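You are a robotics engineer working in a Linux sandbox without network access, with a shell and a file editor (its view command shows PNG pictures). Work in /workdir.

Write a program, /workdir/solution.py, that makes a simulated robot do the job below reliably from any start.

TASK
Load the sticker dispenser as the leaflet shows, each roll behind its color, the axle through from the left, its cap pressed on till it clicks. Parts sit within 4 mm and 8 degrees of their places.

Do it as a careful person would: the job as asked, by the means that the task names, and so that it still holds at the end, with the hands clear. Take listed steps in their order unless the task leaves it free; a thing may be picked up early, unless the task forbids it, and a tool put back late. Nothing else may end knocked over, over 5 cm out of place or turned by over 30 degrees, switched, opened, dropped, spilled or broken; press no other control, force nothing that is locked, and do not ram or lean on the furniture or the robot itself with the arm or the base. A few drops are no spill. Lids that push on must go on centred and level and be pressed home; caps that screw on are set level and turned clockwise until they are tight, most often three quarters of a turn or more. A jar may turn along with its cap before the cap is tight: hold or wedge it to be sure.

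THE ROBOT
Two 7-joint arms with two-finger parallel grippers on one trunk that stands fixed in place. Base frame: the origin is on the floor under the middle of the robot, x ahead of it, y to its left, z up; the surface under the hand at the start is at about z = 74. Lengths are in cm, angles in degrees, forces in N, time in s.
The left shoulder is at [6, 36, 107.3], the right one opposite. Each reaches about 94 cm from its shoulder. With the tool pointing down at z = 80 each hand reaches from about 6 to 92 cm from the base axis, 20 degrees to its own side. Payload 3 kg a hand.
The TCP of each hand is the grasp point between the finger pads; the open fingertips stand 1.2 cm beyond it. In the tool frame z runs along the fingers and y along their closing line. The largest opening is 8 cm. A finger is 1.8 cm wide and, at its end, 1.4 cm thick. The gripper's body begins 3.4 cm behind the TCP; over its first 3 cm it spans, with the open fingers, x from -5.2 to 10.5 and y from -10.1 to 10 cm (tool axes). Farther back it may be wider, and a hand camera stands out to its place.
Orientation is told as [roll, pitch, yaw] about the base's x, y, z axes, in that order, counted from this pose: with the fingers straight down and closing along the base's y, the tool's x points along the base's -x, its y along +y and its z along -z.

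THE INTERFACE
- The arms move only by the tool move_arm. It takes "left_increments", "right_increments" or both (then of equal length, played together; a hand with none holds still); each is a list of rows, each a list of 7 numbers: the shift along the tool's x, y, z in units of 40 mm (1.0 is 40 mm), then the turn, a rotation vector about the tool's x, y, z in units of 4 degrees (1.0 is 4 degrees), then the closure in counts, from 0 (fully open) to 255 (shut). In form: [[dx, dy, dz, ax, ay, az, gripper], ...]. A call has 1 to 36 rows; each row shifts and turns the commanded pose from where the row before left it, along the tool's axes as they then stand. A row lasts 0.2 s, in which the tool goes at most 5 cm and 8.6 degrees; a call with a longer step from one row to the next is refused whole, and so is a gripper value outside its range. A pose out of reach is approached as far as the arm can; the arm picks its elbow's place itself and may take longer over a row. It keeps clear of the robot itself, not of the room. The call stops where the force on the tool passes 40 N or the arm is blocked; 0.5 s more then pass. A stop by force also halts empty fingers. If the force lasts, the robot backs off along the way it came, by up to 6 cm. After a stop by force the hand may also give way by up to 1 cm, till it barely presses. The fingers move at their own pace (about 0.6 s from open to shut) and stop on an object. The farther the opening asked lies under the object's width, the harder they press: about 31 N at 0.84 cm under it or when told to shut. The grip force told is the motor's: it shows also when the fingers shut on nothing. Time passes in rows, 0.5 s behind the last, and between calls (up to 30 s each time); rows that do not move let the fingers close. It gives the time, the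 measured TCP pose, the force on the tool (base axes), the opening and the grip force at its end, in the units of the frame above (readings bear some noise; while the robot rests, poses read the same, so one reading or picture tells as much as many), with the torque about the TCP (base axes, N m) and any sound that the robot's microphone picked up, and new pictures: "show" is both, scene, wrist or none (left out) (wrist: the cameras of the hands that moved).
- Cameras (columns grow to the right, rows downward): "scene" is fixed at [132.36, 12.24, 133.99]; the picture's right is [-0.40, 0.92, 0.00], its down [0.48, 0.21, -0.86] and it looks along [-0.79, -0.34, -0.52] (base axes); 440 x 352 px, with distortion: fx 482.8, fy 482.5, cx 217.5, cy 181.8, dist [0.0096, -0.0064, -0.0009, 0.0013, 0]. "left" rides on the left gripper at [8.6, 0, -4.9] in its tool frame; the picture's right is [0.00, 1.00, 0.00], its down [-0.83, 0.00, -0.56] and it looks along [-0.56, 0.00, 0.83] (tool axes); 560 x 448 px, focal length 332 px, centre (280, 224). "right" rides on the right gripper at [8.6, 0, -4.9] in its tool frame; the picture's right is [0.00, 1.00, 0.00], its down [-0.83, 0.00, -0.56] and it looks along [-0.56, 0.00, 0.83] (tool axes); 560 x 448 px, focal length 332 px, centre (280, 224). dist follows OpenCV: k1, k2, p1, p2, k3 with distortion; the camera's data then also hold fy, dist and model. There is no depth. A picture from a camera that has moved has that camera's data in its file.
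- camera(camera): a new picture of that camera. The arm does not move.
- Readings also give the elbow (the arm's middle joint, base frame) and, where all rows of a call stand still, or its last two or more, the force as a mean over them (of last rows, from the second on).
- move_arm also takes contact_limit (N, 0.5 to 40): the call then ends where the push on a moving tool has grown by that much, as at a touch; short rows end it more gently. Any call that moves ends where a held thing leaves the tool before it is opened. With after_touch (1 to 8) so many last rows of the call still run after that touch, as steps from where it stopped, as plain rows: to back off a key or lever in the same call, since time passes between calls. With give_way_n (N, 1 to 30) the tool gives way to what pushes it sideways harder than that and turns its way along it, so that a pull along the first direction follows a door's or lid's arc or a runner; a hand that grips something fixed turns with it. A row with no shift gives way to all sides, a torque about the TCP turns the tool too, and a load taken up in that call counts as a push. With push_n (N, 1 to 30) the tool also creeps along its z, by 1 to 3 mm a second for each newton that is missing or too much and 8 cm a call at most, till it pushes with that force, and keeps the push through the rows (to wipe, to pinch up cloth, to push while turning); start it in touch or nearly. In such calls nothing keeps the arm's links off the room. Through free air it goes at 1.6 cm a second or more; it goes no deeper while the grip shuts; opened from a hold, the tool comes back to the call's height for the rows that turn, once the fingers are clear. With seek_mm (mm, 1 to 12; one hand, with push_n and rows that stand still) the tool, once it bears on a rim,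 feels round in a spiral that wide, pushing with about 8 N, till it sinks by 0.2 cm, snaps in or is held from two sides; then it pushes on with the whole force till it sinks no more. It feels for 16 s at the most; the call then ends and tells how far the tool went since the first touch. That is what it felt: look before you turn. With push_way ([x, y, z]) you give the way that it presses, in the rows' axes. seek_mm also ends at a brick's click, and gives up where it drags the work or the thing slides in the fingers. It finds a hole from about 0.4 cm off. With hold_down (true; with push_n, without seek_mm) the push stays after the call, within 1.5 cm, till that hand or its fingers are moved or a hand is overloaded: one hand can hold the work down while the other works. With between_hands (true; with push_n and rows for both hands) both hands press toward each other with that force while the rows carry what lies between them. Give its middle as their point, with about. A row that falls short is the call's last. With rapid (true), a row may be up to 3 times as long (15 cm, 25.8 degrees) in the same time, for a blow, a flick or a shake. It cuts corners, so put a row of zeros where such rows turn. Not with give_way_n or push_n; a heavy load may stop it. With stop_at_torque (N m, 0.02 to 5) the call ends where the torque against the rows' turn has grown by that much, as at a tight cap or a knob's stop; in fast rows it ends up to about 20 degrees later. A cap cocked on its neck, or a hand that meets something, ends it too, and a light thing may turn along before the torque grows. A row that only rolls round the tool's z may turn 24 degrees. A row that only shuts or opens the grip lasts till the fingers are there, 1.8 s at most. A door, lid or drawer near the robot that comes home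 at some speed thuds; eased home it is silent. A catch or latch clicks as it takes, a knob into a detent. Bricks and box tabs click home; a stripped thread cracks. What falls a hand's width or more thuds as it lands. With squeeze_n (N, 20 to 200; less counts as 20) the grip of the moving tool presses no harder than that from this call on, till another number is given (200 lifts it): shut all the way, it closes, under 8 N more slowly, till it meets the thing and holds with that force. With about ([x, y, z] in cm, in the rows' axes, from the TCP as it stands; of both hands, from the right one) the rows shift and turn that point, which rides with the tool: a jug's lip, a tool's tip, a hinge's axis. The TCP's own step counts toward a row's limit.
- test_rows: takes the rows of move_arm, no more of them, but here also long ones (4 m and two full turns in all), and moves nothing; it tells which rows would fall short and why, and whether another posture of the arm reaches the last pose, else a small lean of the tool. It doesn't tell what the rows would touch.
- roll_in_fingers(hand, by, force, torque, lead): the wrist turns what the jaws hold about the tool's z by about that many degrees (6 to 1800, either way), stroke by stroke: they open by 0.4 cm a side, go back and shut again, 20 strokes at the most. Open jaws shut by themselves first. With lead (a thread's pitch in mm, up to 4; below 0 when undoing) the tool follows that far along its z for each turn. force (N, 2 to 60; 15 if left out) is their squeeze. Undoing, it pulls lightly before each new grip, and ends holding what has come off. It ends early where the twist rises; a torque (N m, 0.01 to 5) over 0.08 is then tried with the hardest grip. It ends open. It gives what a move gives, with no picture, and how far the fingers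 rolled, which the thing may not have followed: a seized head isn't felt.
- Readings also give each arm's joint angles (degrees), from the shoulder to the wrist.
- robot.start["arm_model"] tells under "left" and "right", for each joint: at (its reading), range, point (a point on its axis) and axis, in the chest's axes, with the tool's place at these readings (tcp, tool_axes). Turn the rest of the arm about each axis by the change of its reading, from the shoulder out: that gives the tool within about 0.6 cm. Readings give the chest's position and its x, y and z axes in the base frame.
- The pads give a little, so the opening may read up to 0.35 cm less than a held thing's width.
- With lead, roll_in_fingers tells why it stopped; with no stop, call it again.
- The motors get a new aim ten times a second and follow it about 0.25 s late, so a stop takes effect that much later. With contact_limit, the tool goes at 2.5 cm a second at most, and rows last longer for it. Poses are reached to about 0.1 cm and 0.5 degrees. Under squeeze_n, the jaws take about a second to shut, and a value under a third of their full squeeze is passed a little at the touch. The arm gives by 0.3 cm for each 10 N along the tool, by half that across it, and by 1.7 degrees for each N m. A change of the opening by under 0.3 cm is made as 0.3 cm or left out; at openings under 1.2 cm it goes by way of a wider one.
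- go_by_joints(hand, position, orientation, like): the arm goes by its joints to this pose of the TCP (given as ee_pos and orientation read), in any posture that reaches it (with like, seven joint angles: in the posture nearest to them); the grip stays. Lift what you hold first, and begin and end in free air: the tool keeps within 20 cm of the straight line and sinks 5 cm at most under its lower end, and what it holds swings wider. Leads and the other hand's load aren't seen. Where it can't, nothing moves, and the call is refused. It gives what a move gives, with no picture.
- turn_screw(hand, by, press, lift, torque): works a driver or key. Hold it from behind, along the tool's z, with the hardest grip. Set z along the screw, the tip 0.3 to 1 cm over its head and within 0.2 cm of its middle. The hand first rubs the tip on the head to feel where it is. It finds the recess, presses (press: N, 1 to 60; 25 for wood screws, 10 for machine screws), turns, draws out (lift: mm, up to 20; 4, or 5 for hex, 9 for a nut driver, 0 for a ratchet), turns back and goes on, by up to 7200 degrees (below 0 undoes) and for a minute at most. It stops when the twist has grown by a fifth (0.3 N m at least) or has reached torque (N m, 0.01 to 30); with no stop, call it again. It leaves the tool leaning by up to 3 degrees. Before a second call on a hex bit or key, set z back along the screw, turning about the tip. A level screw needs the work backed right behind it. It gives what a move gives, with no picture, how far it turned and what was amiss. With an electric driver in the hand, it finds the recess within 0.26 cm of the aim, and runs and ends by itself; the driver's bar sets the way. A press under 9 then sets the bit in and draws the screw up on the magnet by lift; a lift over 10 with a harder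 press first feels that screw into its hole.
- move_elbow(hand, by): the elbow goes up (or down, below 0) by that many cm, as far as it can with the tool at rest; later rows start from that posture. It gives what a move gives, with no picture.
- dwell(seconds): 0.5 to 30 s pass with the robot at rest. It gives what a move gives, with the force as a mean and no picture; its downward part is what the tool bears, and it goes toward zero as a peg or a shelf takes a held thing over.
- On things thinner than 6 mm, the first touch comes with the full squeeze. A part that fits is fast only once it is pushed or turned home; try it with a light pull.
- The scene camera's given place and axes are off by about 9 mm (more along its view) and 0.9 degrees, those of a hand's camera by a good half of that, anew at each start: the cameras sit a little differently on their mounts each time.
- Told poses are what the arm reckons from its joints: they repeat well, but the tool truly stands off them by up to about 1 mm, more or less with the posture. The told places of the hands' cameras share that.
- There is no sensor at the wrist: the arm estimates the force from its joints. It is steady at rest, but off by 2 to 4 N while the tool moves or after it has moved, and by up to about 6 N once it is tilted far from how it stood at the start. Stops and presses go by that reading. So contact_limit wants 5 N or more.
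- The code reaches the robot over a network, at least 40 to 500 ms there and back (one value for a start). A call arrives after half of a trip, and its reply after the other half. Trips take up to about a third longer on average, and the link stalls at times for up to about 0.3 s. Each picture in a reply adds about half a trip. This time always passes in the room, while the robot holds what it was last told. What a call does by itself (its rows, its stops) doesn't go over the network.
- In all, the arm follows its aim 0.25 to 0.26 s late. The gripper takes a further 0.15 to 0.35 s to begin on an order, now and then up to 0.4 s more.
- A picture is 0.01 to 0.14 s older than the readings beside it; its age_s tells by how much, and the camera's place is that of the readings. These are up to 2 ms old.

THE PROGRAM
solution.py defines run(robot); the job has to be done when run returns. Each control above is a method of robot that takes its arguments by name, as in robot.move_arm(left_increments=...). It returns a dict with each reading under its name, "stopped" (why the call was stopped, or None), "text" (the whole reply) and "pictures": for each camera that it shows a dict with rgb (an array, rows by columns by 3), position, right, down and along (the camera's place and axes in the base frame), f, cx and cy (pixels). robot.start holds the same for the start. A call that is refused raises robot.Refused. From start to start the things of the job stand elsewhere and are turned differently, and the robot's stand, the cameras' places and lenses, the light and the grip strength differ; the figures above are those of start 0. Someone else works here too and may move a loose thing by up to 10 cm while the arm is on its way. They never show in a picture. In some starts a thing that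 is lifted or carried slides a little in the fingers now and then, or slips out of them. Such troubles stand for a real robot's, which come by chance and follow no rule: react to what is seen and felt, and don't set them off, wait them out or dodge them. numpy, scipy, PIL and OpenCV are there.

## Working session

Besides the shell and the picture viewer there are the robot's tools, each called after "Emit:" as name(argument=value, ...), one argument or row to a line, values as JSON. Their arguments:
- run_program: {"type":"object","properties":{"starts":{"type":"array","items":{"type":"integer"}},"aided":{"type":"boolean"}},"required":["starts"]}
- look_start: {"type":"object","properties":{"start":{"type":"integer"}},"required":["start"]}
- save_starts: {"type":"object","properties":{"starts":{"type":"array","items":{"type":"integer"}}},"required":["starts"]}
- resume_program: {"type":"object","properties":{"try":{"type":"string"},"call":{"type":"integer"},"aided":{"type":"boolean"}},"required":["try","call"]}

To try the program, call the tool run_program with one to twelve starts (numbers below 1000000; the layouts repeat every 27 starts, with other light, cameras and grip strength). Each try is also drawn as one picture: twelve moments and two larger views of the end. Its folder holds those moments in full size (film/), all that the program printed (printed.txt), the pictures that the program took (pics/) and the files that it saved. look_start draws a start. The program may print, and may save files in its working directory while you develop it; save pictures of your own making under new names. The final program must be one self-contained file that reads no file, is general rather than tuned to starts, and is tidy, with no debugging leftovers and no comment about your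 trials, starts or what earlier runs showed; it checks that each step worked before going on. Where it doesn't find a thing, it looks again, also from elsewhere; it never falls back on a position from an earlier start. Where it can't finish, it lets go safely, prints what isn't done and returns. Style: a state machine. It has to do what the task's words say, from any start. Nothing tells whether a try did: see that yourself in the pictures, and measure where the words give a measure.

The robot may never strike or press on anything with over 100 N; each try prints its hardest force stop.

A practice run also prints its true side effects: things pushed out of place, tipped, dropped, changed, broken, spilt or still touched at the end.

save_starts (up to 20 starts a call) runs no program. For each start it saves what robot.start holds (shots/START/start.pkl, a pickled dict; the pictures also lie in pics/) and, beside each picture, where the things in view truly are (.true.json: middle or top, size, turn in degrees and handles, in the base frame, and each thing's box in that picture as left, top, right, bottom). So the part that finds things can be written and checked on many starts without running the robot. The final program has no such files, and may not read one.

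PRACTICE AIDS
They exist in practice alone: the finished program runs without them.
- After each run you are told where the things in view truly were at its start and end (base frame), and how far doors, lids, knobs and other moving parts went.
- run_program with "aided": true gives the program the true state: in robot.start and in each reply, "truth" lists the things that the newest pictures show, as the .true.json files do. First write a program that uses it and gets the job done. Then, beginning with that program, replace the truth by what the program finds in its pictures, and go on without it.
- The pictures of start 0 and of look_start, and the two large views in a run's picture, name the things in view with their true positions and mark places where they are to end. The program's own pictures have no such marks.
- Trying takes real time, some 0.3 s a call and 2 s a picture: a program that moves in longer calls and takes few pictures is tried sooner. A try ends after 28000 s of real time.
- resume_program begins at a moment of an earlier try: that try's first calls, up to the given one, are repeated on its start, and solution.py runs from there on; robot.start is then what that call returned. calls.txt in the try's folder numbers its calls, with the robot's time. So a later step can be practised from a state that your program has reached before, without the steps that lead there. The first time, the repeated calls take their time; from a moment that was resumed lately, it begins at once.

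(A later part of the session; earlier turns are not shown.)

```bash
cd /workdir && ls && wc -l src/*.py && cat src/a_geom.py src/b_shapes.py
```

```text
ba.py
cal1.pkl
dv.py
ed.py
f2.py
f3.py
fitdim.py
frame0.pkl
frame1.pkl
hand.py
kin.py
lay.py
lg.sh
mk.sh
mn.py
old
pads.pkl
par.sh
pics
rc.py
rect.py
runs
shots
solution.py
src
start0
sv.py
t1.py
t10.py
t11.py
t12.py
t13.py
t14.py
t15.py
t16.py
t17.py
t18.py
t19.py
t2.py
t20.py
t21.py
t22.py
t23.py
t24.py
t25.py
t26.py
t27.py
t28.py
t29.py
t3.py
t4.py
t5.py
t6.py
t7.py
t8.py
t9.py
tr.py
v
vs.py
  155 src/a_geom.py
  227 src/b_shapes.py
  295 src/c_vision.py
  334 src/d_bench.py
  290 src/e_plan.py
  105 src/f_hand.py
  378 src/g_job.py
   90 src/z_dev.py
 1874 total
import collections
import contextlib
import dataclasses
import enum
import functools
import itertools
import operator

import cv2
import numpy as np
from scipy import ndimage
from scipy.spatial.transform import Rotation

# Lengths are in cm, angles in degrees. A pose is a 4 x 4 matrix; most helpers take stacks of them.

X, Y, Z = AXES = np.eye(3)
FIRST = operator.itemgetter(0)


def unit(v):
    return v / (np.linalg.norm(v, axis=-1, keepdims=True) + 1e-12)


def grid(*ranges):
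    return np.stack(np.meshgrid(*ranges, indexing="ij"), -1).reshape(-1, len(ranges))


def steps(reach, step):
    return np.arange(-round(reach / step), round(reach / step) + 1) * step


def shift(x=0.0, y=0.0, z=0.0):
    offset = np.stack(np.broadcast_arrays(x, y, z), -1)
    pose = np.tile(np.eye(4), offset.shape[:-1] + (1, 1))
    pose[..., :3, 3] = offset
    return pose


def turn(axis, angle):
    angle = np.radians(np.asarray(angle, float))[..., None, None]
    cross = np.zeros((4, 4))
    cross[:3, :3] = np.cross(AXES, axis)
    return np.eye(4) + np.sin(angle) * cross + (1 - np.cos(angle)) * (cross @ cross)


def twist(offset, rotvec):
    pose = shift(*np.transpose(offset))
    pose[..., :3, :3] = Rotation.from_rotvec(rotvec).as_matrix()
    return pose


def raised(pose, height):
    return shift(0, 0, height) @ pose


def attitude(pose):
    return shift(*-where(pose)) @ pose


def inverse(pose):
    return np.linalg.inv(pose)


def carry(pose, points):
    return np.insert(points, 3, 1, -1) @ np.swapaxes(pose[..., :3, :], -1, -2).copy()


def coordinates(pose, points):
    """Like carry for a single pose, but with x, y and z as three arrays."""
    return (pose[:3, :3] @ points.reshape(-1, 3).T + pose[:3, 3:]).reshape((3,) + points.shape[:-1])


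def where(pose):
    return pose[..., :3, 3]


def rotvec(pose):
    return Rotation.from_matrix(pose[..., :3, :3]).as_rotvec()


def heading(pose):
    return np.degrees(np.arctan2(pose[..., 1, 0], pose[..., 0, 0]))


def apart(a, b):
    """Distance and angle between two poses."""
    return np.linalg.norm(where(a) - where(b)), np.degrees(np.linalg.norm(rotvec(inverse(a) @ b)))


def within(a, b, distance, angle):
    return max(np.divide(apart(a, b), (distance, angle))) < 1


def between(a, b, count):
    """Poses along the straight way from a (left out) to b."""
    spin = rotvec(inverse(a) @ b)
    return np.array([shift(*(where(b) - where(a)) * t) @ a @ twist(0 * X, spin * t)
                     for t in np.arange(1, count + 1) / count])


FINGERS_DOWN = turn(Y, 180)


class Kinematics:
    """One arm's joints, from the model that the robot gives."""

    def __init__(self, start, side):
        model = start["arm_model"][side]
        self.chest = shift(*start["chest position"])
        self.chest[:3, :3] = np.transpose(start["chest axes"])
        self.axes = unit(np.array(model["axis"]))
        self.points = np.array(model["point"])
        self.at = np.array(model["at"])
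        self.low, self.high = np.transpose(model["range"])
        self.tool = shift(*model["tcp"])
        self.tool[:3, :3] = Rotation.from_matrix(np.transpose(model["tool_axes"])).as_matrix()
        self.shoulder = carry(self.chest, self.points[:1])[0]

    def forward(self, joints):
        """The tool's pose, and a point on and the direction of each joint's axis."""
        link, points, axes = np.tile(self.chest, joints.shape[:-1] + (1, 1)), [], []
        for j, (axis, point) in enumerate(zip(self.axes, self.points)):
            points.append(link[..., :3, :3] @ point + where(link))
            axes.append(link[..., :3, :3] @ axis)
            step = turn(axis, joints[..., j] - self.at[j])
            step[..., :3, 3] = point - step[..., :3, :3] @ point
            link = link @ step
        return link @ self.tool, np.stack(points, -2), np.stack(axes, -2)

    def step(self, joints, goal, free=np.ones(7)):
        """The least change of the free joints that brings the tool toward goal, and the miss before it."""
        tool, points, axes = self.forward(joints)
        swing = 0.5 * np.cross(tool[..., :3, :3], goal[..., :3, :3], axis=-2).sum(-1)
        miss = np.concatenate([(where(goal) - where(tool)) / 30, swing], -1)
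        slope = np.concatenate([np.cross(axes, where(tool)[..., None, :] - points) / 30, axes], -1) * free[:, None]
        normal = np.swapaxes(slope, -1, -2) @ slope + 1e-4 * np.eye(6)
        change = np.degrees(slope @ np.linalg.solve(normal, miss[..., None]))[..., 0]
        change /= np.maximum(1, abs(change).max(-1, keepdims=True) / 25)
        return joints + change, 30 * np.linalg.norm(miss, axis=-1)

    def solve(self, goals):
        """Joints that reach the goals with the elbow straight above the arm; NaN where there are none."""
        reach = where(goals) - 20 * goals[..., :3, 2] - self.shoulder
        stretch = np.clip((np.linalg.norm(reach, axis=-1) - 40) / 40, 0, 1)
        joints = np.array([0, 0, 0, 140, 0, 45, -45]) + stretch[..., None] * [0, 50, 0, -70, 0, 10, 0]
        joints[..., 0] = np.degrees(np.arctan2(reach[..., 1], reach[..., 0])) * np.sign(self.axes[0, 2])
        tool, _, axes = self.forward(joints)
        local = inverse(tool) @ goals
        roll = np.degrees(np.arctan2(local[..., 1, 0] - local[..., 0, 1], local[..., 0, 0] + local[..., 1, 1]))
        joints[..., 6] += roll * np.sign((axes[..., 6, :] * tool[..., :3, 2]).sum(-1))
        for _ in range(12):
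            joints, miss = self.step(joints, goals, np.arange(7) != 2)
        middle = (self.low[6] + self.high[6]) / 2
        joints[..., 6] = (joints[..., 6] - middle + 180) % 360 - 180 + middle
        return np.where(miss[..., None] < 0.05, joints, np.nan)


class Solids:
    """Blocks and rods: a pose and half sizes for each. A rod lies along its own x."""

    def __init__(self, poses=(), halves=(), rods=()):
        self.poses = np.reshape(poses, (-1, 4, 4))
        self.halves = np.reshape(halves, (-1, 3))
        self.rods = np.array(rods, bool)

    def __add__(self, other):
        return Solids(np.r_[self.poses, other.poses], np.r_[self.halves, other.halves], np.r_[self.rods, other.rods])

    def at(self, pose):
        return Solids(pose @ self.poses, self.halves, self.rods)

    def __getitem__(self, chosen):
        return Solids(self.poses[chosen], self.halves[chosen], self.rods[chosen])

    def around(self, a, b, radius):
        """The solids that may come within radius of the line from a to b."""
        offsets, way = where(self.poses) - a, b - a
        offsets = offsets - np.clip(offsets @ way / (way @ way + 1e-9), 0, 1)[:, None] * way
        return self[np.linalg.norm(offsets, axis=1) < radius + np.linalg.norm(self.halves, axis=1)]

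    def distance(self, points):
        """How far each point lies outside the nearest solid; below 0 inside."""
        least = np.full(points.shape[:-1], np.inf)
        for back, half, rod in zip(inverse(self.poses), self.halves, self.rods):
            x, y, z = abs(coordinates(back, points))
            over = [x - half[0], np.hypot(y, z) - half[1]] if rod else [x - half[0], y - half[1], z - half[2]]
            outside = np.sqrt(sum(np.maximum(side, 0) ** 2 for side in over))
            least = np.minimum(least, outside + np.minimum(np.maximum.reduce(over), 0))
        return least

    def hide(self, points, eye):
        """Which points lie behind a solid, seen from the eye."""
        hidden = np.zeros(points.shape[:-1], bool)
        for back, half, rod in zip(inverse(self.poses), self.halves - 0.02, self.rods):
            start = coordinates(back, points)
            ray = coordinates(back, eye + np.zeros(points.shape[:-2] + (3,)))[..., None] - start + 1e-9
            enter, leave = 0, 1
            for k in range(1 if rod else 3):
                middle, spread = -start[k] / ray[k], half[k] / abs(ray[k])
                enter, leave = np.maximum(enter, middle - spread), np.minimum(leave, middle + spread)
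            if rod:
                square = ray[1] ** 2 + ray[2] ** 2
                middle = -(start[1] * ray[1] + start[2] * ray[2]) / square
                spread = np.sqrt(np.maximum(middle ** 2 - (start[1] ** 2 + start[2] ** 2 - half[1] ** 2) / square, 0))
                enter, leave = np.maximum(enter, middle - spread), np.minimum(leave, middle + spread)
            hidden |= leave > enter
        return hidden


def block(x, y, z):
    """The block that fills three ranges."""
    ends = np.array([x, y, z], float)
    return Solids(shift(*ends.mean(1)), np.ptp(ends, axis=1) / 2, [False])


def span(half, middle=0.0):
    return middle - half, middle + half


ALONG_Z = turn(Y, -90)


class Shape:
    """What a thing looks like: its solids, points along its edges, patches of known colour, and what covers these."""

    def __init__(self, step=0.5):
        self.step, self.solids, self.cover = step, Solids(), Solids()
        self.points, self.tangents = np.zeros((2, 0, 3))
        self.outlined, self.patches = [], []

    def line(self, a, b):
        way = np.subtract(b, a)
        count = max(2, round(np.linalg.norm(way) / self.step))
        self.points = np.r_[self.points, a + np.linspace(0, 1, count + 2)[1:-1, None] * way]
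        self.tangents = np.r_[self.tangents, np.tile(unit(way), (count, 1))]

    def rectangle(self, x, y, z):
        corners = [(x[0], y[0], z), (x[1], y[0], z), (x[1], y[1], z), (x[0], y[1], z)]
        for k in range(4):
            self.line(corners[k - 1], corners[k])

    def ring(self, pose, radius, count=14):
        around = pose @ turn(X, np.arange(count) * 360 / count)
        self.points = np.r_[self.points, where(around) + radius * around[:, :3, 1]]
        self.tangents = np.r_[self.tangents, around[:, :3, 2]]

    def box(self, x, y, z, foot=True):
        self.solids += block(x, y, z)
        for level in z if foot else z[1:]:
            self.rectangle(x, y, level)
        for corner in itertools.product(x, y):
            self.line((*corner, z[0]), (*corner, z[1]))

    def rod(self, pose, x, radius, rims=14):
        self.solids += Solids(pose @ shift(np.mean(x)), (np.ptp(x) / 2, radius, radius), [True])
        self.outlined.append((pose, np.linspace(*x, max(3, round(np.ptp(x) / self.step)) + 2)[1:-1], radius))
        for end in x if rims else ():
            self.ring(pose @ shift(end), radius, rims)

    def patch(self, tint, x, y, z, pose=shift()):
        self.patches.append((tint, carry(pose, grid(*map(np.atleast_1d, (x, y, z))))))

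    def take_in(self, solids):
        self.solids += solids
        self.cover += solids

    @property
    def radius(self):
        return np.linalg.norm(self.points, axis=1).mean()

    def edges(self, eye):
        """Points and directions of the edges, with the outlines that the rods show to the eye."""
        lead = eye.shape[:-1] + (1, 1)
        points, tangents = [np.tile(self.points, lead)], [self.tangents]
        for pose, stations, radius in self.outlined:
            axis, ray = pose[:3, 0], eye - where(pose)
            ray = ray - (ray @ axis)[..., None] * axis
            lean = np.minimum(radius / np.linalg.norm(ray, axis=-1, keepdims=True), 1)
            for side in (-1, 1):
                out = lean * unit(ray) + side * np.sqrt(1 - lean ** 2) * np.cross(axis, unit(ray))
                points.append(where(pose) + radius * out[..., None, :] + stations[:, None] * axis)
                tangents.append(np.tile(axis, (len(stations), 1)))
        return np.concatenate(points, -2), np.concatenate(tangents)


# The dispenser's axes: x along the axle from the left to the right, y to the back, z up from the table.
# Each part's own axes are those that it has when it is in its place.
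AXLE_Y, AXLE_Z, WALL_X, SLOT_X, PIN_X, PIN_Y = 1.4, 4.4, 6.05, 2.017, 5.8, -3.42
BAYS = {"green": -4.04, "yellow": 0.0, "red": 4.04}


def frame_shape():
    shape = Shape()
    shape.box(span(7.5), span(5.5), (0, 1.18), foot=False)
    shape.patch("blue", (0, -4, 4), (1.4, -3, 4.6), 1.5)
    shape.patch("table", span(9), span(7), 0)
    for side in (-1, 1):
        shape.box((side * 5.545, side * WALL_X), span(3.51, 1.41), (1.18, 6))
        shape.ring(shift(side * 5.545, AXLE_Y, AXLE_Z), 0.6)
        shape.ring(shift(side * WALL_X, AXLE_Y, AXLE_Z), 0.7)
        shape.box(span(0.54, side * SLOT_X), span(3.85, 1.41), (1.18, 2.8), foot=False)
        shape.rectangle(span(0.374, side * SLOT_X), span(3.71, 1.41), 2.8)
        post = shift(side * PIN_X, PIN_Y) @ ALONG_Z
        shape.rod(post, (1.18, 2.6), 0.59, rims=10)
        shape.rod(post, (2.6, 4.0), 0.28, rims=0)
        shape.ring(post @ shift(4.3), 0.18, 6)
        shape.solids += block(span(5.5), (AXLE_Y + side * 2.2, AXLE_Y + side * 2.43), (1.18, 2.4))
    for tint, x in BAYS.items():
        shape.rectangle(span(1.68, x), span(0.63, -4.714), 1.18)
        shape.patch(tint, span(1.35, x), span(0.3, -4.714), 1.18)
        for y in span(2.43, AXLE_Y):
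            shape.line((x - 1.3, y, 2.58), (x + 1.3, y, 2.58))
    return shape


def plate_shape():
    shape = Shape()
    shape.box(span(0.2), span(3.5), span(3.7))
    for x in span(0.2):
        shape.ring(shift(x, 0, -0.5), 0.65)
    shape.patch("grey", 0, (0, -2.7, 2.7), (1.2, 2.6))
    shape.patch("pale", 0, (0, -1.5, 1.5, -3, 3), 3.65)
    return shape


def roll_shape(tint):
    shape = Shape()
    shape.rod(shift(), span(1.25), 2.8, rims=28)
    for x in span(1.25):
        shape.ring(shift(x), 1.25)
    shape.patch(tint, (0, -0.8, 0.8), (0, -1.5, 1.5), (0, -1.5, 1.5))
    return shape


def axle_shape():
    shape = Shape(0.7)
    shape.rod(shift(), (-7.58, -5.83), 1.1)
    shape.rod(shift(), (-5.83, 6.9), 0.5, rims=0)
    shape.patch("metal", (-4, -2, 0, 2, 4, 6), 0, 0)
    shape.patch("black", (-6.7, -6.3, -7.1), span(0.5), 0)
    return shape


def cap_shape():
    shape = Shape(0.4)
    shape.rod(shift(), span(1.0), 1.1, rims=20)
    shape.patch("black", (0, -0.5, 0.5), span(0.5), span(0.5))
    shape.patch("table", 0, span(2), span(2))
    return shape


def bar_shape():
    shape = Shape()
    shape.box(span(6.6), span(0.7), span(0.7))
    for x, z in itertools.product(span(PIN_X), span(0.7)):
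        shape.ring(shift(x, 0, z) @ ALONG_Z, 0.39)
    shape.patch("metal", (0, -1.6, 1.6, -3.2, 3.2, -4.8, 4.8), 0, 0)
    shape.patch("table", (-7, 0, 7), span(2.2), 0)
    return shape


def leaflet_shape():
    """The leaflet, from the middle of its foot; it leans back toward +y."""
    shape, board = Shape(1.5), shift(0, 0, 0.45) @ turn(X, 60)
    for x in (-21, -10.1, 0, 10.1, 21):
        shape.line(*carry(board, np.array([(x, 1, 0), (x, 25, 0)])))
    for y in (0, 13.7, 30.1):
        shape.line(*carry(board, np.array([(-21, y, 0), (21, y, 0)])))
    for x in (0, -19.5, 19.5):
        shape.patch("pale", span(0.5, x), (1.5, 12.5), 0, board)
    shape.patch("table", steps(18, 9), -1.5, 0)
    for x in span(24):
        shape.patch("table", x, (1, 3, 5), 0)
    shape.solids = block(span(21), (0, 30.1), (-0.5, 0)).at(board) + block(span(20), (9, 19), (0, 14))
    return shape


def table_edge_shape():
    shape = Shape(1.2)
    shape.line((-30, 0, 0), (30, 0, 0))
    shape.patch("table", steps(25, 5), 1, 0)
    return shape
```

```bash
cd /workdir && cat src/c_vision.py
```

```text
MOUNT = shift(8.6, 0, -4.9) @ turn(Y, -34.26) @ turn(Z, 90)
# Colours as log(red / green), log(blue / green) and log(green), counted from the table's: middle and spread.
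TINTS = {"table": ((0, 0, 0), (0.03, 0.05, 0.4)), "black": ((-0.07, 0.17, -1.4), (0.08, 0.12, 0.55)),
         "blue": ((-0.21, 0.38, -0.9), (0.08, 0.12, 0.45)), "pale": ((-0.08, 0.17, 0.1), (0.06, 0.07, 0.5)),
         "metal": ((-0.07, 0.16, -0.1), (0.06, 0.09, 0.5)),
         "grey": ((-0.02, 0.08, -0.3), (0.05, 0.08, 0.25)), "green": ((-0.7, -0.45, -0.5), (0.35, 0.35, 1)),
         "red": ((0.8, 0.1, -0.9), (0.4, 0.25, 1)), "yellow": ((0.03, -1.0, 0), (0.12, 0.45, 1)),
         "dark": ((0, 0.1, -1.5), (0.3, 0.3, 0.6))}
DIRECTIONS = 8


def pad_shape(gap):
    """The two fingers at an opening, with the edges of their dark pads that the hand's camera sees."""
    shape = Shape(0.12)
    for side in (1, -1):
        for a, b in (((0.6, 0.25, 1.027), (0.6, 0.8, 1.027)), ((0.9, 0.892, -0.55), (0.9, 0.869, 0.8)),
                     ((0.85, 0.768, -0.728), (-0.65, 0.761, -0.728)), ((-0.72, 0.25, -0.758), (-0.72, 0.7, -0.758))):
            shape.line(*((np.array([a, b]) + [0, gap / 2, 0]) * [1, side, 1]))
        shape.patch("dark", (0.7, -0.5), side * (gap / 2 + np.array([0.1, 0.6])), (-0.55, 0.75))
    return shape


def finger_blocks(gap):
    return sum((block(span(0.9), (side * gap / 2, side * (gap / 2 + 1.37)), (-0.75, 1.15))
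                + block(span(1.0), (side * (gap / 2 + 0.8), side * (gap / 2 + 2.5)), (-3.6, -0.9))
                for side in (-1, 1)), Solids())


class Body:
    """A pose to be fitted: on the table, or riding with a hand's tool. It strays from home by about slack."""

    def __init__(self, shape, pose, slack, hand=None):
        self.shape, self.pose, self.home, self.slack, self.hand = shape, pose, pose, slack, hand
        self.support = 0.0

    def placed(self, view, poses=None):
        poses = self.pose if poses is None else poses
        return view.tool @ poses if self.hand else poses

    def strayed(self):
        return np.r_[where(self.pose) - where(self.home), rotvec(self.pose @ inverse(self.home))]

    def slope(self, view, points, pull):
        """How the edge points move across their edges in the picture as this pose shifts and turns."""
        axes = view.tool[:3, :3] if self.hand else AXES
        return np.c_[pull @ axes, np.cross(points - where(self.placed(view)), pull) @ axes]

    def nudge(self, change):
        self.pose = twist(where(self.pose) + change[:3], change[3:]) @ attitude(self.pose)


class View:
    """A picture of a hand's camera."""

    def __init__(self, hand, picture, gap):
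        told = shift(*picture["position"])
        told[:3, :3] = Rotation.from_matrix(np.c_[picture["right"], picture["down"], picture["along"]]).as_matrix()
        self.hand, self.tool, self.gap = hand, told @ inverse(MOUNT), gap
        self.focal, self.centre = picture["f"], np.array([picture["cx"], picture["cy"]]) - 0.5
        self.rgb = picture["rgb"].astype(np.float32) / 255
        self.size = np.array(self.rgb.shape[1::-1])
        self.whole = np.pad(np.ones(self.size[::-1] - 12, np.uint8), 6)
        root = np.sqrt(self.rgb + 0.01)
        light = root @ np.float32([0.3, 0.55, 0.15])
        channels = np.dstack([light, 0.7 * (root[..., 0] - root[..., 1]), 0.7 * (light - root[..., 2])])
        self.image = cv2.GaussianBlur(channels, (0, 0), 0.6)
        logs = np.log(cv2.blur(self.rgb, (3, 3)) + 0.02)
        self.colours = np.dstack([logs[..., 0] - logs[..., 1], logs[..., 2] - logs[..., 1], logs[..., 1]])
        self.glare = (logs.max(-1) > 0) & (logs.min(-1) > -0.5)

    @property
    def camera(self):
        return self.hand.mount.placed(self)

    def project(self, points):
        x, y, z = coordinates(inverse(self.camera), points)
        scale = self.focal / np.maximum(z, 1e-3)
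        return np.stack([x * scale + self.centre[0], y * scale + self.centre[1]], -1)

    def past_fingers(self):
        mask = self.whole.copy()
        fingers = finger_blocks(self.gap).at(self.tool)
        for corners in carry(fingers.poses, grid(*[span(1)] * 3) * (fingers.halves[:, None] + 0.05)):
            cv2.fillConvexPoly(mask, cv2.convexHull(self.project(corners).astype(np.int32)), 0)
        return mask

    def shows(self, pixels, shape=None):
        """Which pixels lie inside the picture and, unless the shape is the pads', clear of the fingers."""
        return self.read(self.whole if shape is PADS else self.past_fingers, pixels) > 0

    def read(self, layers, pixels):
        columns, rows = (np.clip(pixels[..., k] + 0.5, 0, self.size[k] - 1).astype(int) for k in (0, 1))
        return layers[rows, columns]

    def tinted(self, tint):
        """How well each pixel goes with a colour, from 0 to 1. Where there is glare, it may look washed out."""
        middle, spread = np.array(TINTS[tint])
        off = cv2.transform(self.colours, np.c_[np.diag(1 / spread), -(self.hand.table_colour + middle) / spread])
        off[self.glare] -= np.clip(off[self.glare], (-0.1, 0, 0) / spread, (0, 0.15, 0) / spread)
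        return np.exp(cv2.transform(off ** 2, np.full((1, 3), -0.5)))

    def lines(self):
        """For each pixel and direction, how plainly an edge across that direction runs nearby."""
        dx, dy = (cv2.Sobel(self.image, -1, *order, scale=1 / 8) for order in ((1, 0), (0, 1)))
        power = (dx ** 2 + dy ** 2).sum(-1) + 1e-9
        layers = []
        for angle in np.arange(DIRECTIONS, dtype=np.float32) * np.pi / DIRECTIONS:
            share = ((dx * np.cos(angle) + dy * np.sin(angle)) ** 2).sum(-1) / power
            layer = cv2.blur(share ** 8 * power / (power + 0.012 ** 2), (3, 3))
            layers.append(cv2.GaussianBlur(cv2.dilate(layer, np.ones((3, 3))), (0, 0), 1.5))
        return np.dstack(layers) - 0.7 * np.mean(layers, 0)[..., None]

    def discount(self, known, level):
        """Lets the lines count for little where known solids hide the table at its level."""
        pixels = grid(*(np.arange(2, size, 4) for size in self.size[::-1]))[:, ::-1]
        rays, eye = np.insert((pixels - self.centre) / self.focal, 2, 1, 1) @ self.camera[:3, :3].T, where(self.camera)
        ground = eye + rays * (level - eye[2]) / np.minimum(rays[:, 2:], -0.1)
        bare = cv2.erode(np.float32(~known.hide(ground, eye)).reshape(self.size[::-1] // 4), np.ones((3, 3)))
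        self.lines = self.lines * (0.3 + 0.7 * cv2.resize(bare, self.size))[..., None]

    def edges(self, shape, poses, screens, every=1):
        """A shape's edge points, their pixels, the directions across the edges, and which are in sight."""
        eye = where(inverse(poses) @ self.camera)
        local, tangents = (part[..., ::every, :] for part in shape.edges(eye))
        points = carry(poses, local)
        pixels = self.project(points)
        along = self.project(carry(poses, local + 0.01 * tangents)) - pixels
        middle = points.reshape(-1, 3).mean(0)
        screens = screens.around(middle, where(self.camera), np.linalg.norm(points - middle, axis=-1).max())
        seen = self.shows(pixels, shape) & ~shape.solids.hide(local, eye) & ~screens.hide(points, where(self.camera))
        return points, pixels, unit(along[..., ::-1] * [1, -1]), seen

    def nearest_edges(self, pixels, normals, reach):
        """How far along each normal the picture has an edge, and how plain that edge is (0 to 1)."""
        steps = np.arange(-reach - 1, reach + 1.01, 0.5)
        profile = 0
        for aside in (-1.5, -0.5, 0.5, 1.5):
            at = (pixels + aside * normals[:, ::-1] * [1, -1])[:, None] + steps[:, None] * normals[:, None]
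            profile += cv2.remap(self.image, at.astype(np.float32), None, cv2.INTER_CUBIC,
                                 borderMode=cv2.BORDER_REPLICATE) / 4
        slope, steps = np.linalg.norm(profile[:, 2:] - profile[:, :-2], axis=2), steps[2:-2]
        before, here, after = slope[:, :-2], slope[:, 1:-1], slope[:, 2:]
        merit = ((here > before) & (here >= after) & (here > 0.008)) * np.sqrt(np.minimum(here, 0.1))
        merit = merit * np.exp(-0.5 * (steps / (0.6 * reach)) ** 2)
        best = np.arange(len(merit)), merit.argmax(1)
        offsets = steps[best[1]] + (before - after)[best] / (4 * np.minimum((before - 2 * here + after)[best], -1e-9))
        found = merit[best] > 0
        return np.where(found, offsets, 0), found * np.minimum(here[best] / 0.04, 1)


def fit(sightings, free, reaches=(6, 4, 3, 2, 2, 1.5)):
    """Moves the free bodies till the edges of each sighting (view, body, screens) lie on those in its picture."""
    for body in free:
        body.support = 0.0
    for reach in reaches:
        slopes, offsets, weights, owners = [], [], [], []
        for view, body, screens in sightings:
            points, pixels, normals, seen = view.edges(body.shape, body.placed(view), screens)
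            if seen.sum() < 4:
                continue
            points, pixels, normals = points[seen], pixels[seen], normals[seen]
            offset, weight = view.nearest_edges(pixels, normals, reach)
            pull = np.stack([((view.project(points + 1e-4 * axis) - pixels) * normals).sum(1) / 1e-4
                             for axis in AXES], 1)
            slopes.append(np.hstack([((other is body) - (other is view.hand.mount)) * other.slope(view, points, pull)
                                     for other in free]))
            offsets.append(offset)
            weights.append(weight)
            owners += [body] * len(offset)
        if not slopes:
            return
        slope, offset, weight = map(np.concatenate, (slopes, offsets, weights))
        firmness = np.concatenate([np.r_[body.slack[:3], np.radians(body.slack[3:])] for body in free]) ** -2
        strayed = np.concatenate([body.strayed() for body in free])
        miss = offset
        for _ in range(5):
            trust = weight / (1 + (miss / (0.3 * reach)) ** 2)
            change = np.linalg.solve(slope.T * trust @ slope + np.diag(firmness),
                                     slope.T @ (trust * offset) - firmness * strayed)
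            miss = offset - slope @ change
        for body, part in zip(free, change.reshape(-1, 6)):
            body.nudge(part)
    for body in set(owners):
        own = np.array([owner is body for owner in owners])
        hits = np.minimum(2 * weight, 1) * np.exp(-(1.5 * miss / reach) ** 2)
        body.support = hits[own].sum() / (own.sum() + 0.15 * len(body.shape.points))


def colour_marks(body, poses, views, screens=Solids()):
    """For each pose, how well the pictures show the body's colours where they should be."""
    marks, back = [], inverse(poses)
    eyes = [where(back @ (view.hand.mount.pose if body.hand else view.camera)) for view in views]
    for tint, spots in body.shape.patches:
        if tint == "table" and body.hand:
            continue
        total, count, points = 0.1 * len(spots), 0.3 * len(spots), carry(poses, spots)
        for view, eye in zip(views, eyes):
            placed = carry(view.tool, points) if body.hand else points
            pixels = view.project(placed)
            shown = view.shows(pixels, body.shape) & ~screens.hide(placed, where(view.camera))
            shown &= ~body.shape.cover.hide(np.broadcast_to(spots, points.shape), eye)
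            total = total + (view.read(view.tinted(tint), pixels) * shown).sum(-1)
            count = count + shown.sum(-1)
        marks.append(np.log(total / count))
    return np.exp(np.mean(marks, 0))


def edge_marks(body, poses, views, blur=0):
    """For each pose, how well the pictures show the body's edges where they should be, give or take blur pixels."""
    total, count = 0, 0
    for view in views:
        lines = cv2.GaussianBlur(view.lines, (0, 0), blur) * np.hypot(1, blur / 3) if blur else view.lines
        _, pixels, normals, seen = view.edges(body.shape, body.placed(view, poses), Solids(),
                                              1 + len(body.shape.points) // (25 if blur else 150))
        direction = np.rint(np.arctan2(normals[..., 1], normals[..., 0]) / np.pi * DIRECTIONS).astype(int)
        marks = np.take_along_axis(view.read(lines, pixels), direction[..., None] % DIRECTIONS, -1)[..., 0]
        total, count = total + (marks * seen).sum(-1), count + seen.sum(-1)
    return total / (count + 0.15 * seen.shape[-1])


def ranked(body, poses, views, blur=0):
    """The likeliest of many poses, the best first."""
    colour = colour_marks(body, poses, views)
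    likely = np.argsort(-colour)[:800]
    return poses[likely[np.argsort(-edge_marks(body, poses[likely], views, blur) - 0.5 * colour[likely])]]


def best_of(body, poses, views, screens, tries=3, reaches=(6, 4, 3, 2, 2, 1.5)):
    """Gives the body the best of the first few unlike poses, fitted to the edges. Returns a mark from 0 to 1."""
    results = []
    while len(poses) and len(results) < tries:
        body.pose = body.home = poses[0]
        fit([(view, body, screens) for view in views], [body], reaches)
        results.append((body.support * np.sqrt(colour_marks(body, body.pose, views, screens)), body.pose, body.home))
        spots = carry(poses, np.vstack([spots for _, spots in body.shape.patches]))
        unlike = np.linalg.norm(spots[:, :, None] - spots[0], axis=-1).min(-1).max(-1)
        poses = poses[unlike > 0.3 + body.shape.radius / 8]
    mark, body.pose, body.home = max(results, key=FIRST)
    return mark


def resting_poses(shape, rest, spots, views, screens, step):
    """Poses worth a closer look for a shape that rests on the table at one of the spots."""
    places = spots + where(rest)
    total, count = 0, 0.3
    for view in views:
        pixels = view.project(places)
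        seen = view.shows(pixels) & ~screens.hide(places, where(view.camera))
        total = total + seen * view.read(cv2.dilate(view.tinted(shape.patches[0][0]), np.ones((7, 7))), pixels)
        count = count + seen
    marks = total / count * (screens.distance(places) > 0.8)
    likely = np.argsort(-marks)[:np.clip((marks > 0.6 * marks.max()).sum(), 1, 1500)]
    count = int(2 * np.pi * shape.radius / step)
    return (shift(*spots[likely].T)[:, None] @ turn(Z, np.arange(count) * 360 / count) @ rest).reshape(-1, 4, 4)


def tumbled_poses(body, spots, views, obstacles):
    """Poses worth a closer look for a body that leans anyhow over one of the spots: random ones, shaken to fit."""
    dice, points = np.random.default_rng(0), body.shape.edges(X + Y)[0]
    points = points[::len(points) // 14]

    def marks(poses, blur):
        room = obstacles.distance(carry(poses, points)).min(-1)
        result, able = np.full(len(poses), -1.0), abs(room) < 0.6 + blur / 10
        result[able] = edge_marks(body, poses[able], views, blur) + 0.25 * colour_marks(body, poses[able], views)
        return result

    count = 60000
    poses = twist(dice.choice(spots, count) + np.outer(dice.uniform(0, 11, count), Z),
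                  Rotation.from_quat(dice.normal(size=(count, 4))).as_rotvec())
    best = marks(poses, 9)
    for kept, blur in ((600, 7), (300, 5), (150, 4), (100, 3), (80, 2), (60, 1.5), (60, 1)):
        shakes = dice.normal(size=(2, kept * 30, 3)) * blur / 9 * np.tile(np.linspace(0, 1, 30), kept)[:, None] ** 0.5
        poses = np.repeat(poses[np.argsort(-best)[:kept]], 30, 0) @ twist(shakes[0], shakes[1] / body.shape.radius)
        best = marks(poses, blur).reshape(kept, 30)
        poses, best = poses[30 * np.arange(kept) + best.argmax(1)], best.max(1)
    return poses[np.argsort(-best)]


def bore_shown(pose, views, screens):
    """How plainly the pictures show a dark hole in the cap's -x end; below 0 where they show that there is none."""
    spots, total = where(pose @ turn(X, np.arange(0, 360, 30))[:, None] @ shift(-1, [0.2, 0.8])), 0
    for view in views:
        pixels, facing = view.project(spots), -unit(where(inverse(pose) @ view.camera))[0]
        if facing > 0.3 and (view.shows(pixels) & ~screens.hide(spots, where(view.camera))).all():
            middle, rim = np.median(view.read(view.colours, pixels)[..., 2], 0)
            total += rim - middle - 0.3
    return total


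PADS = pad_shape(8)
```

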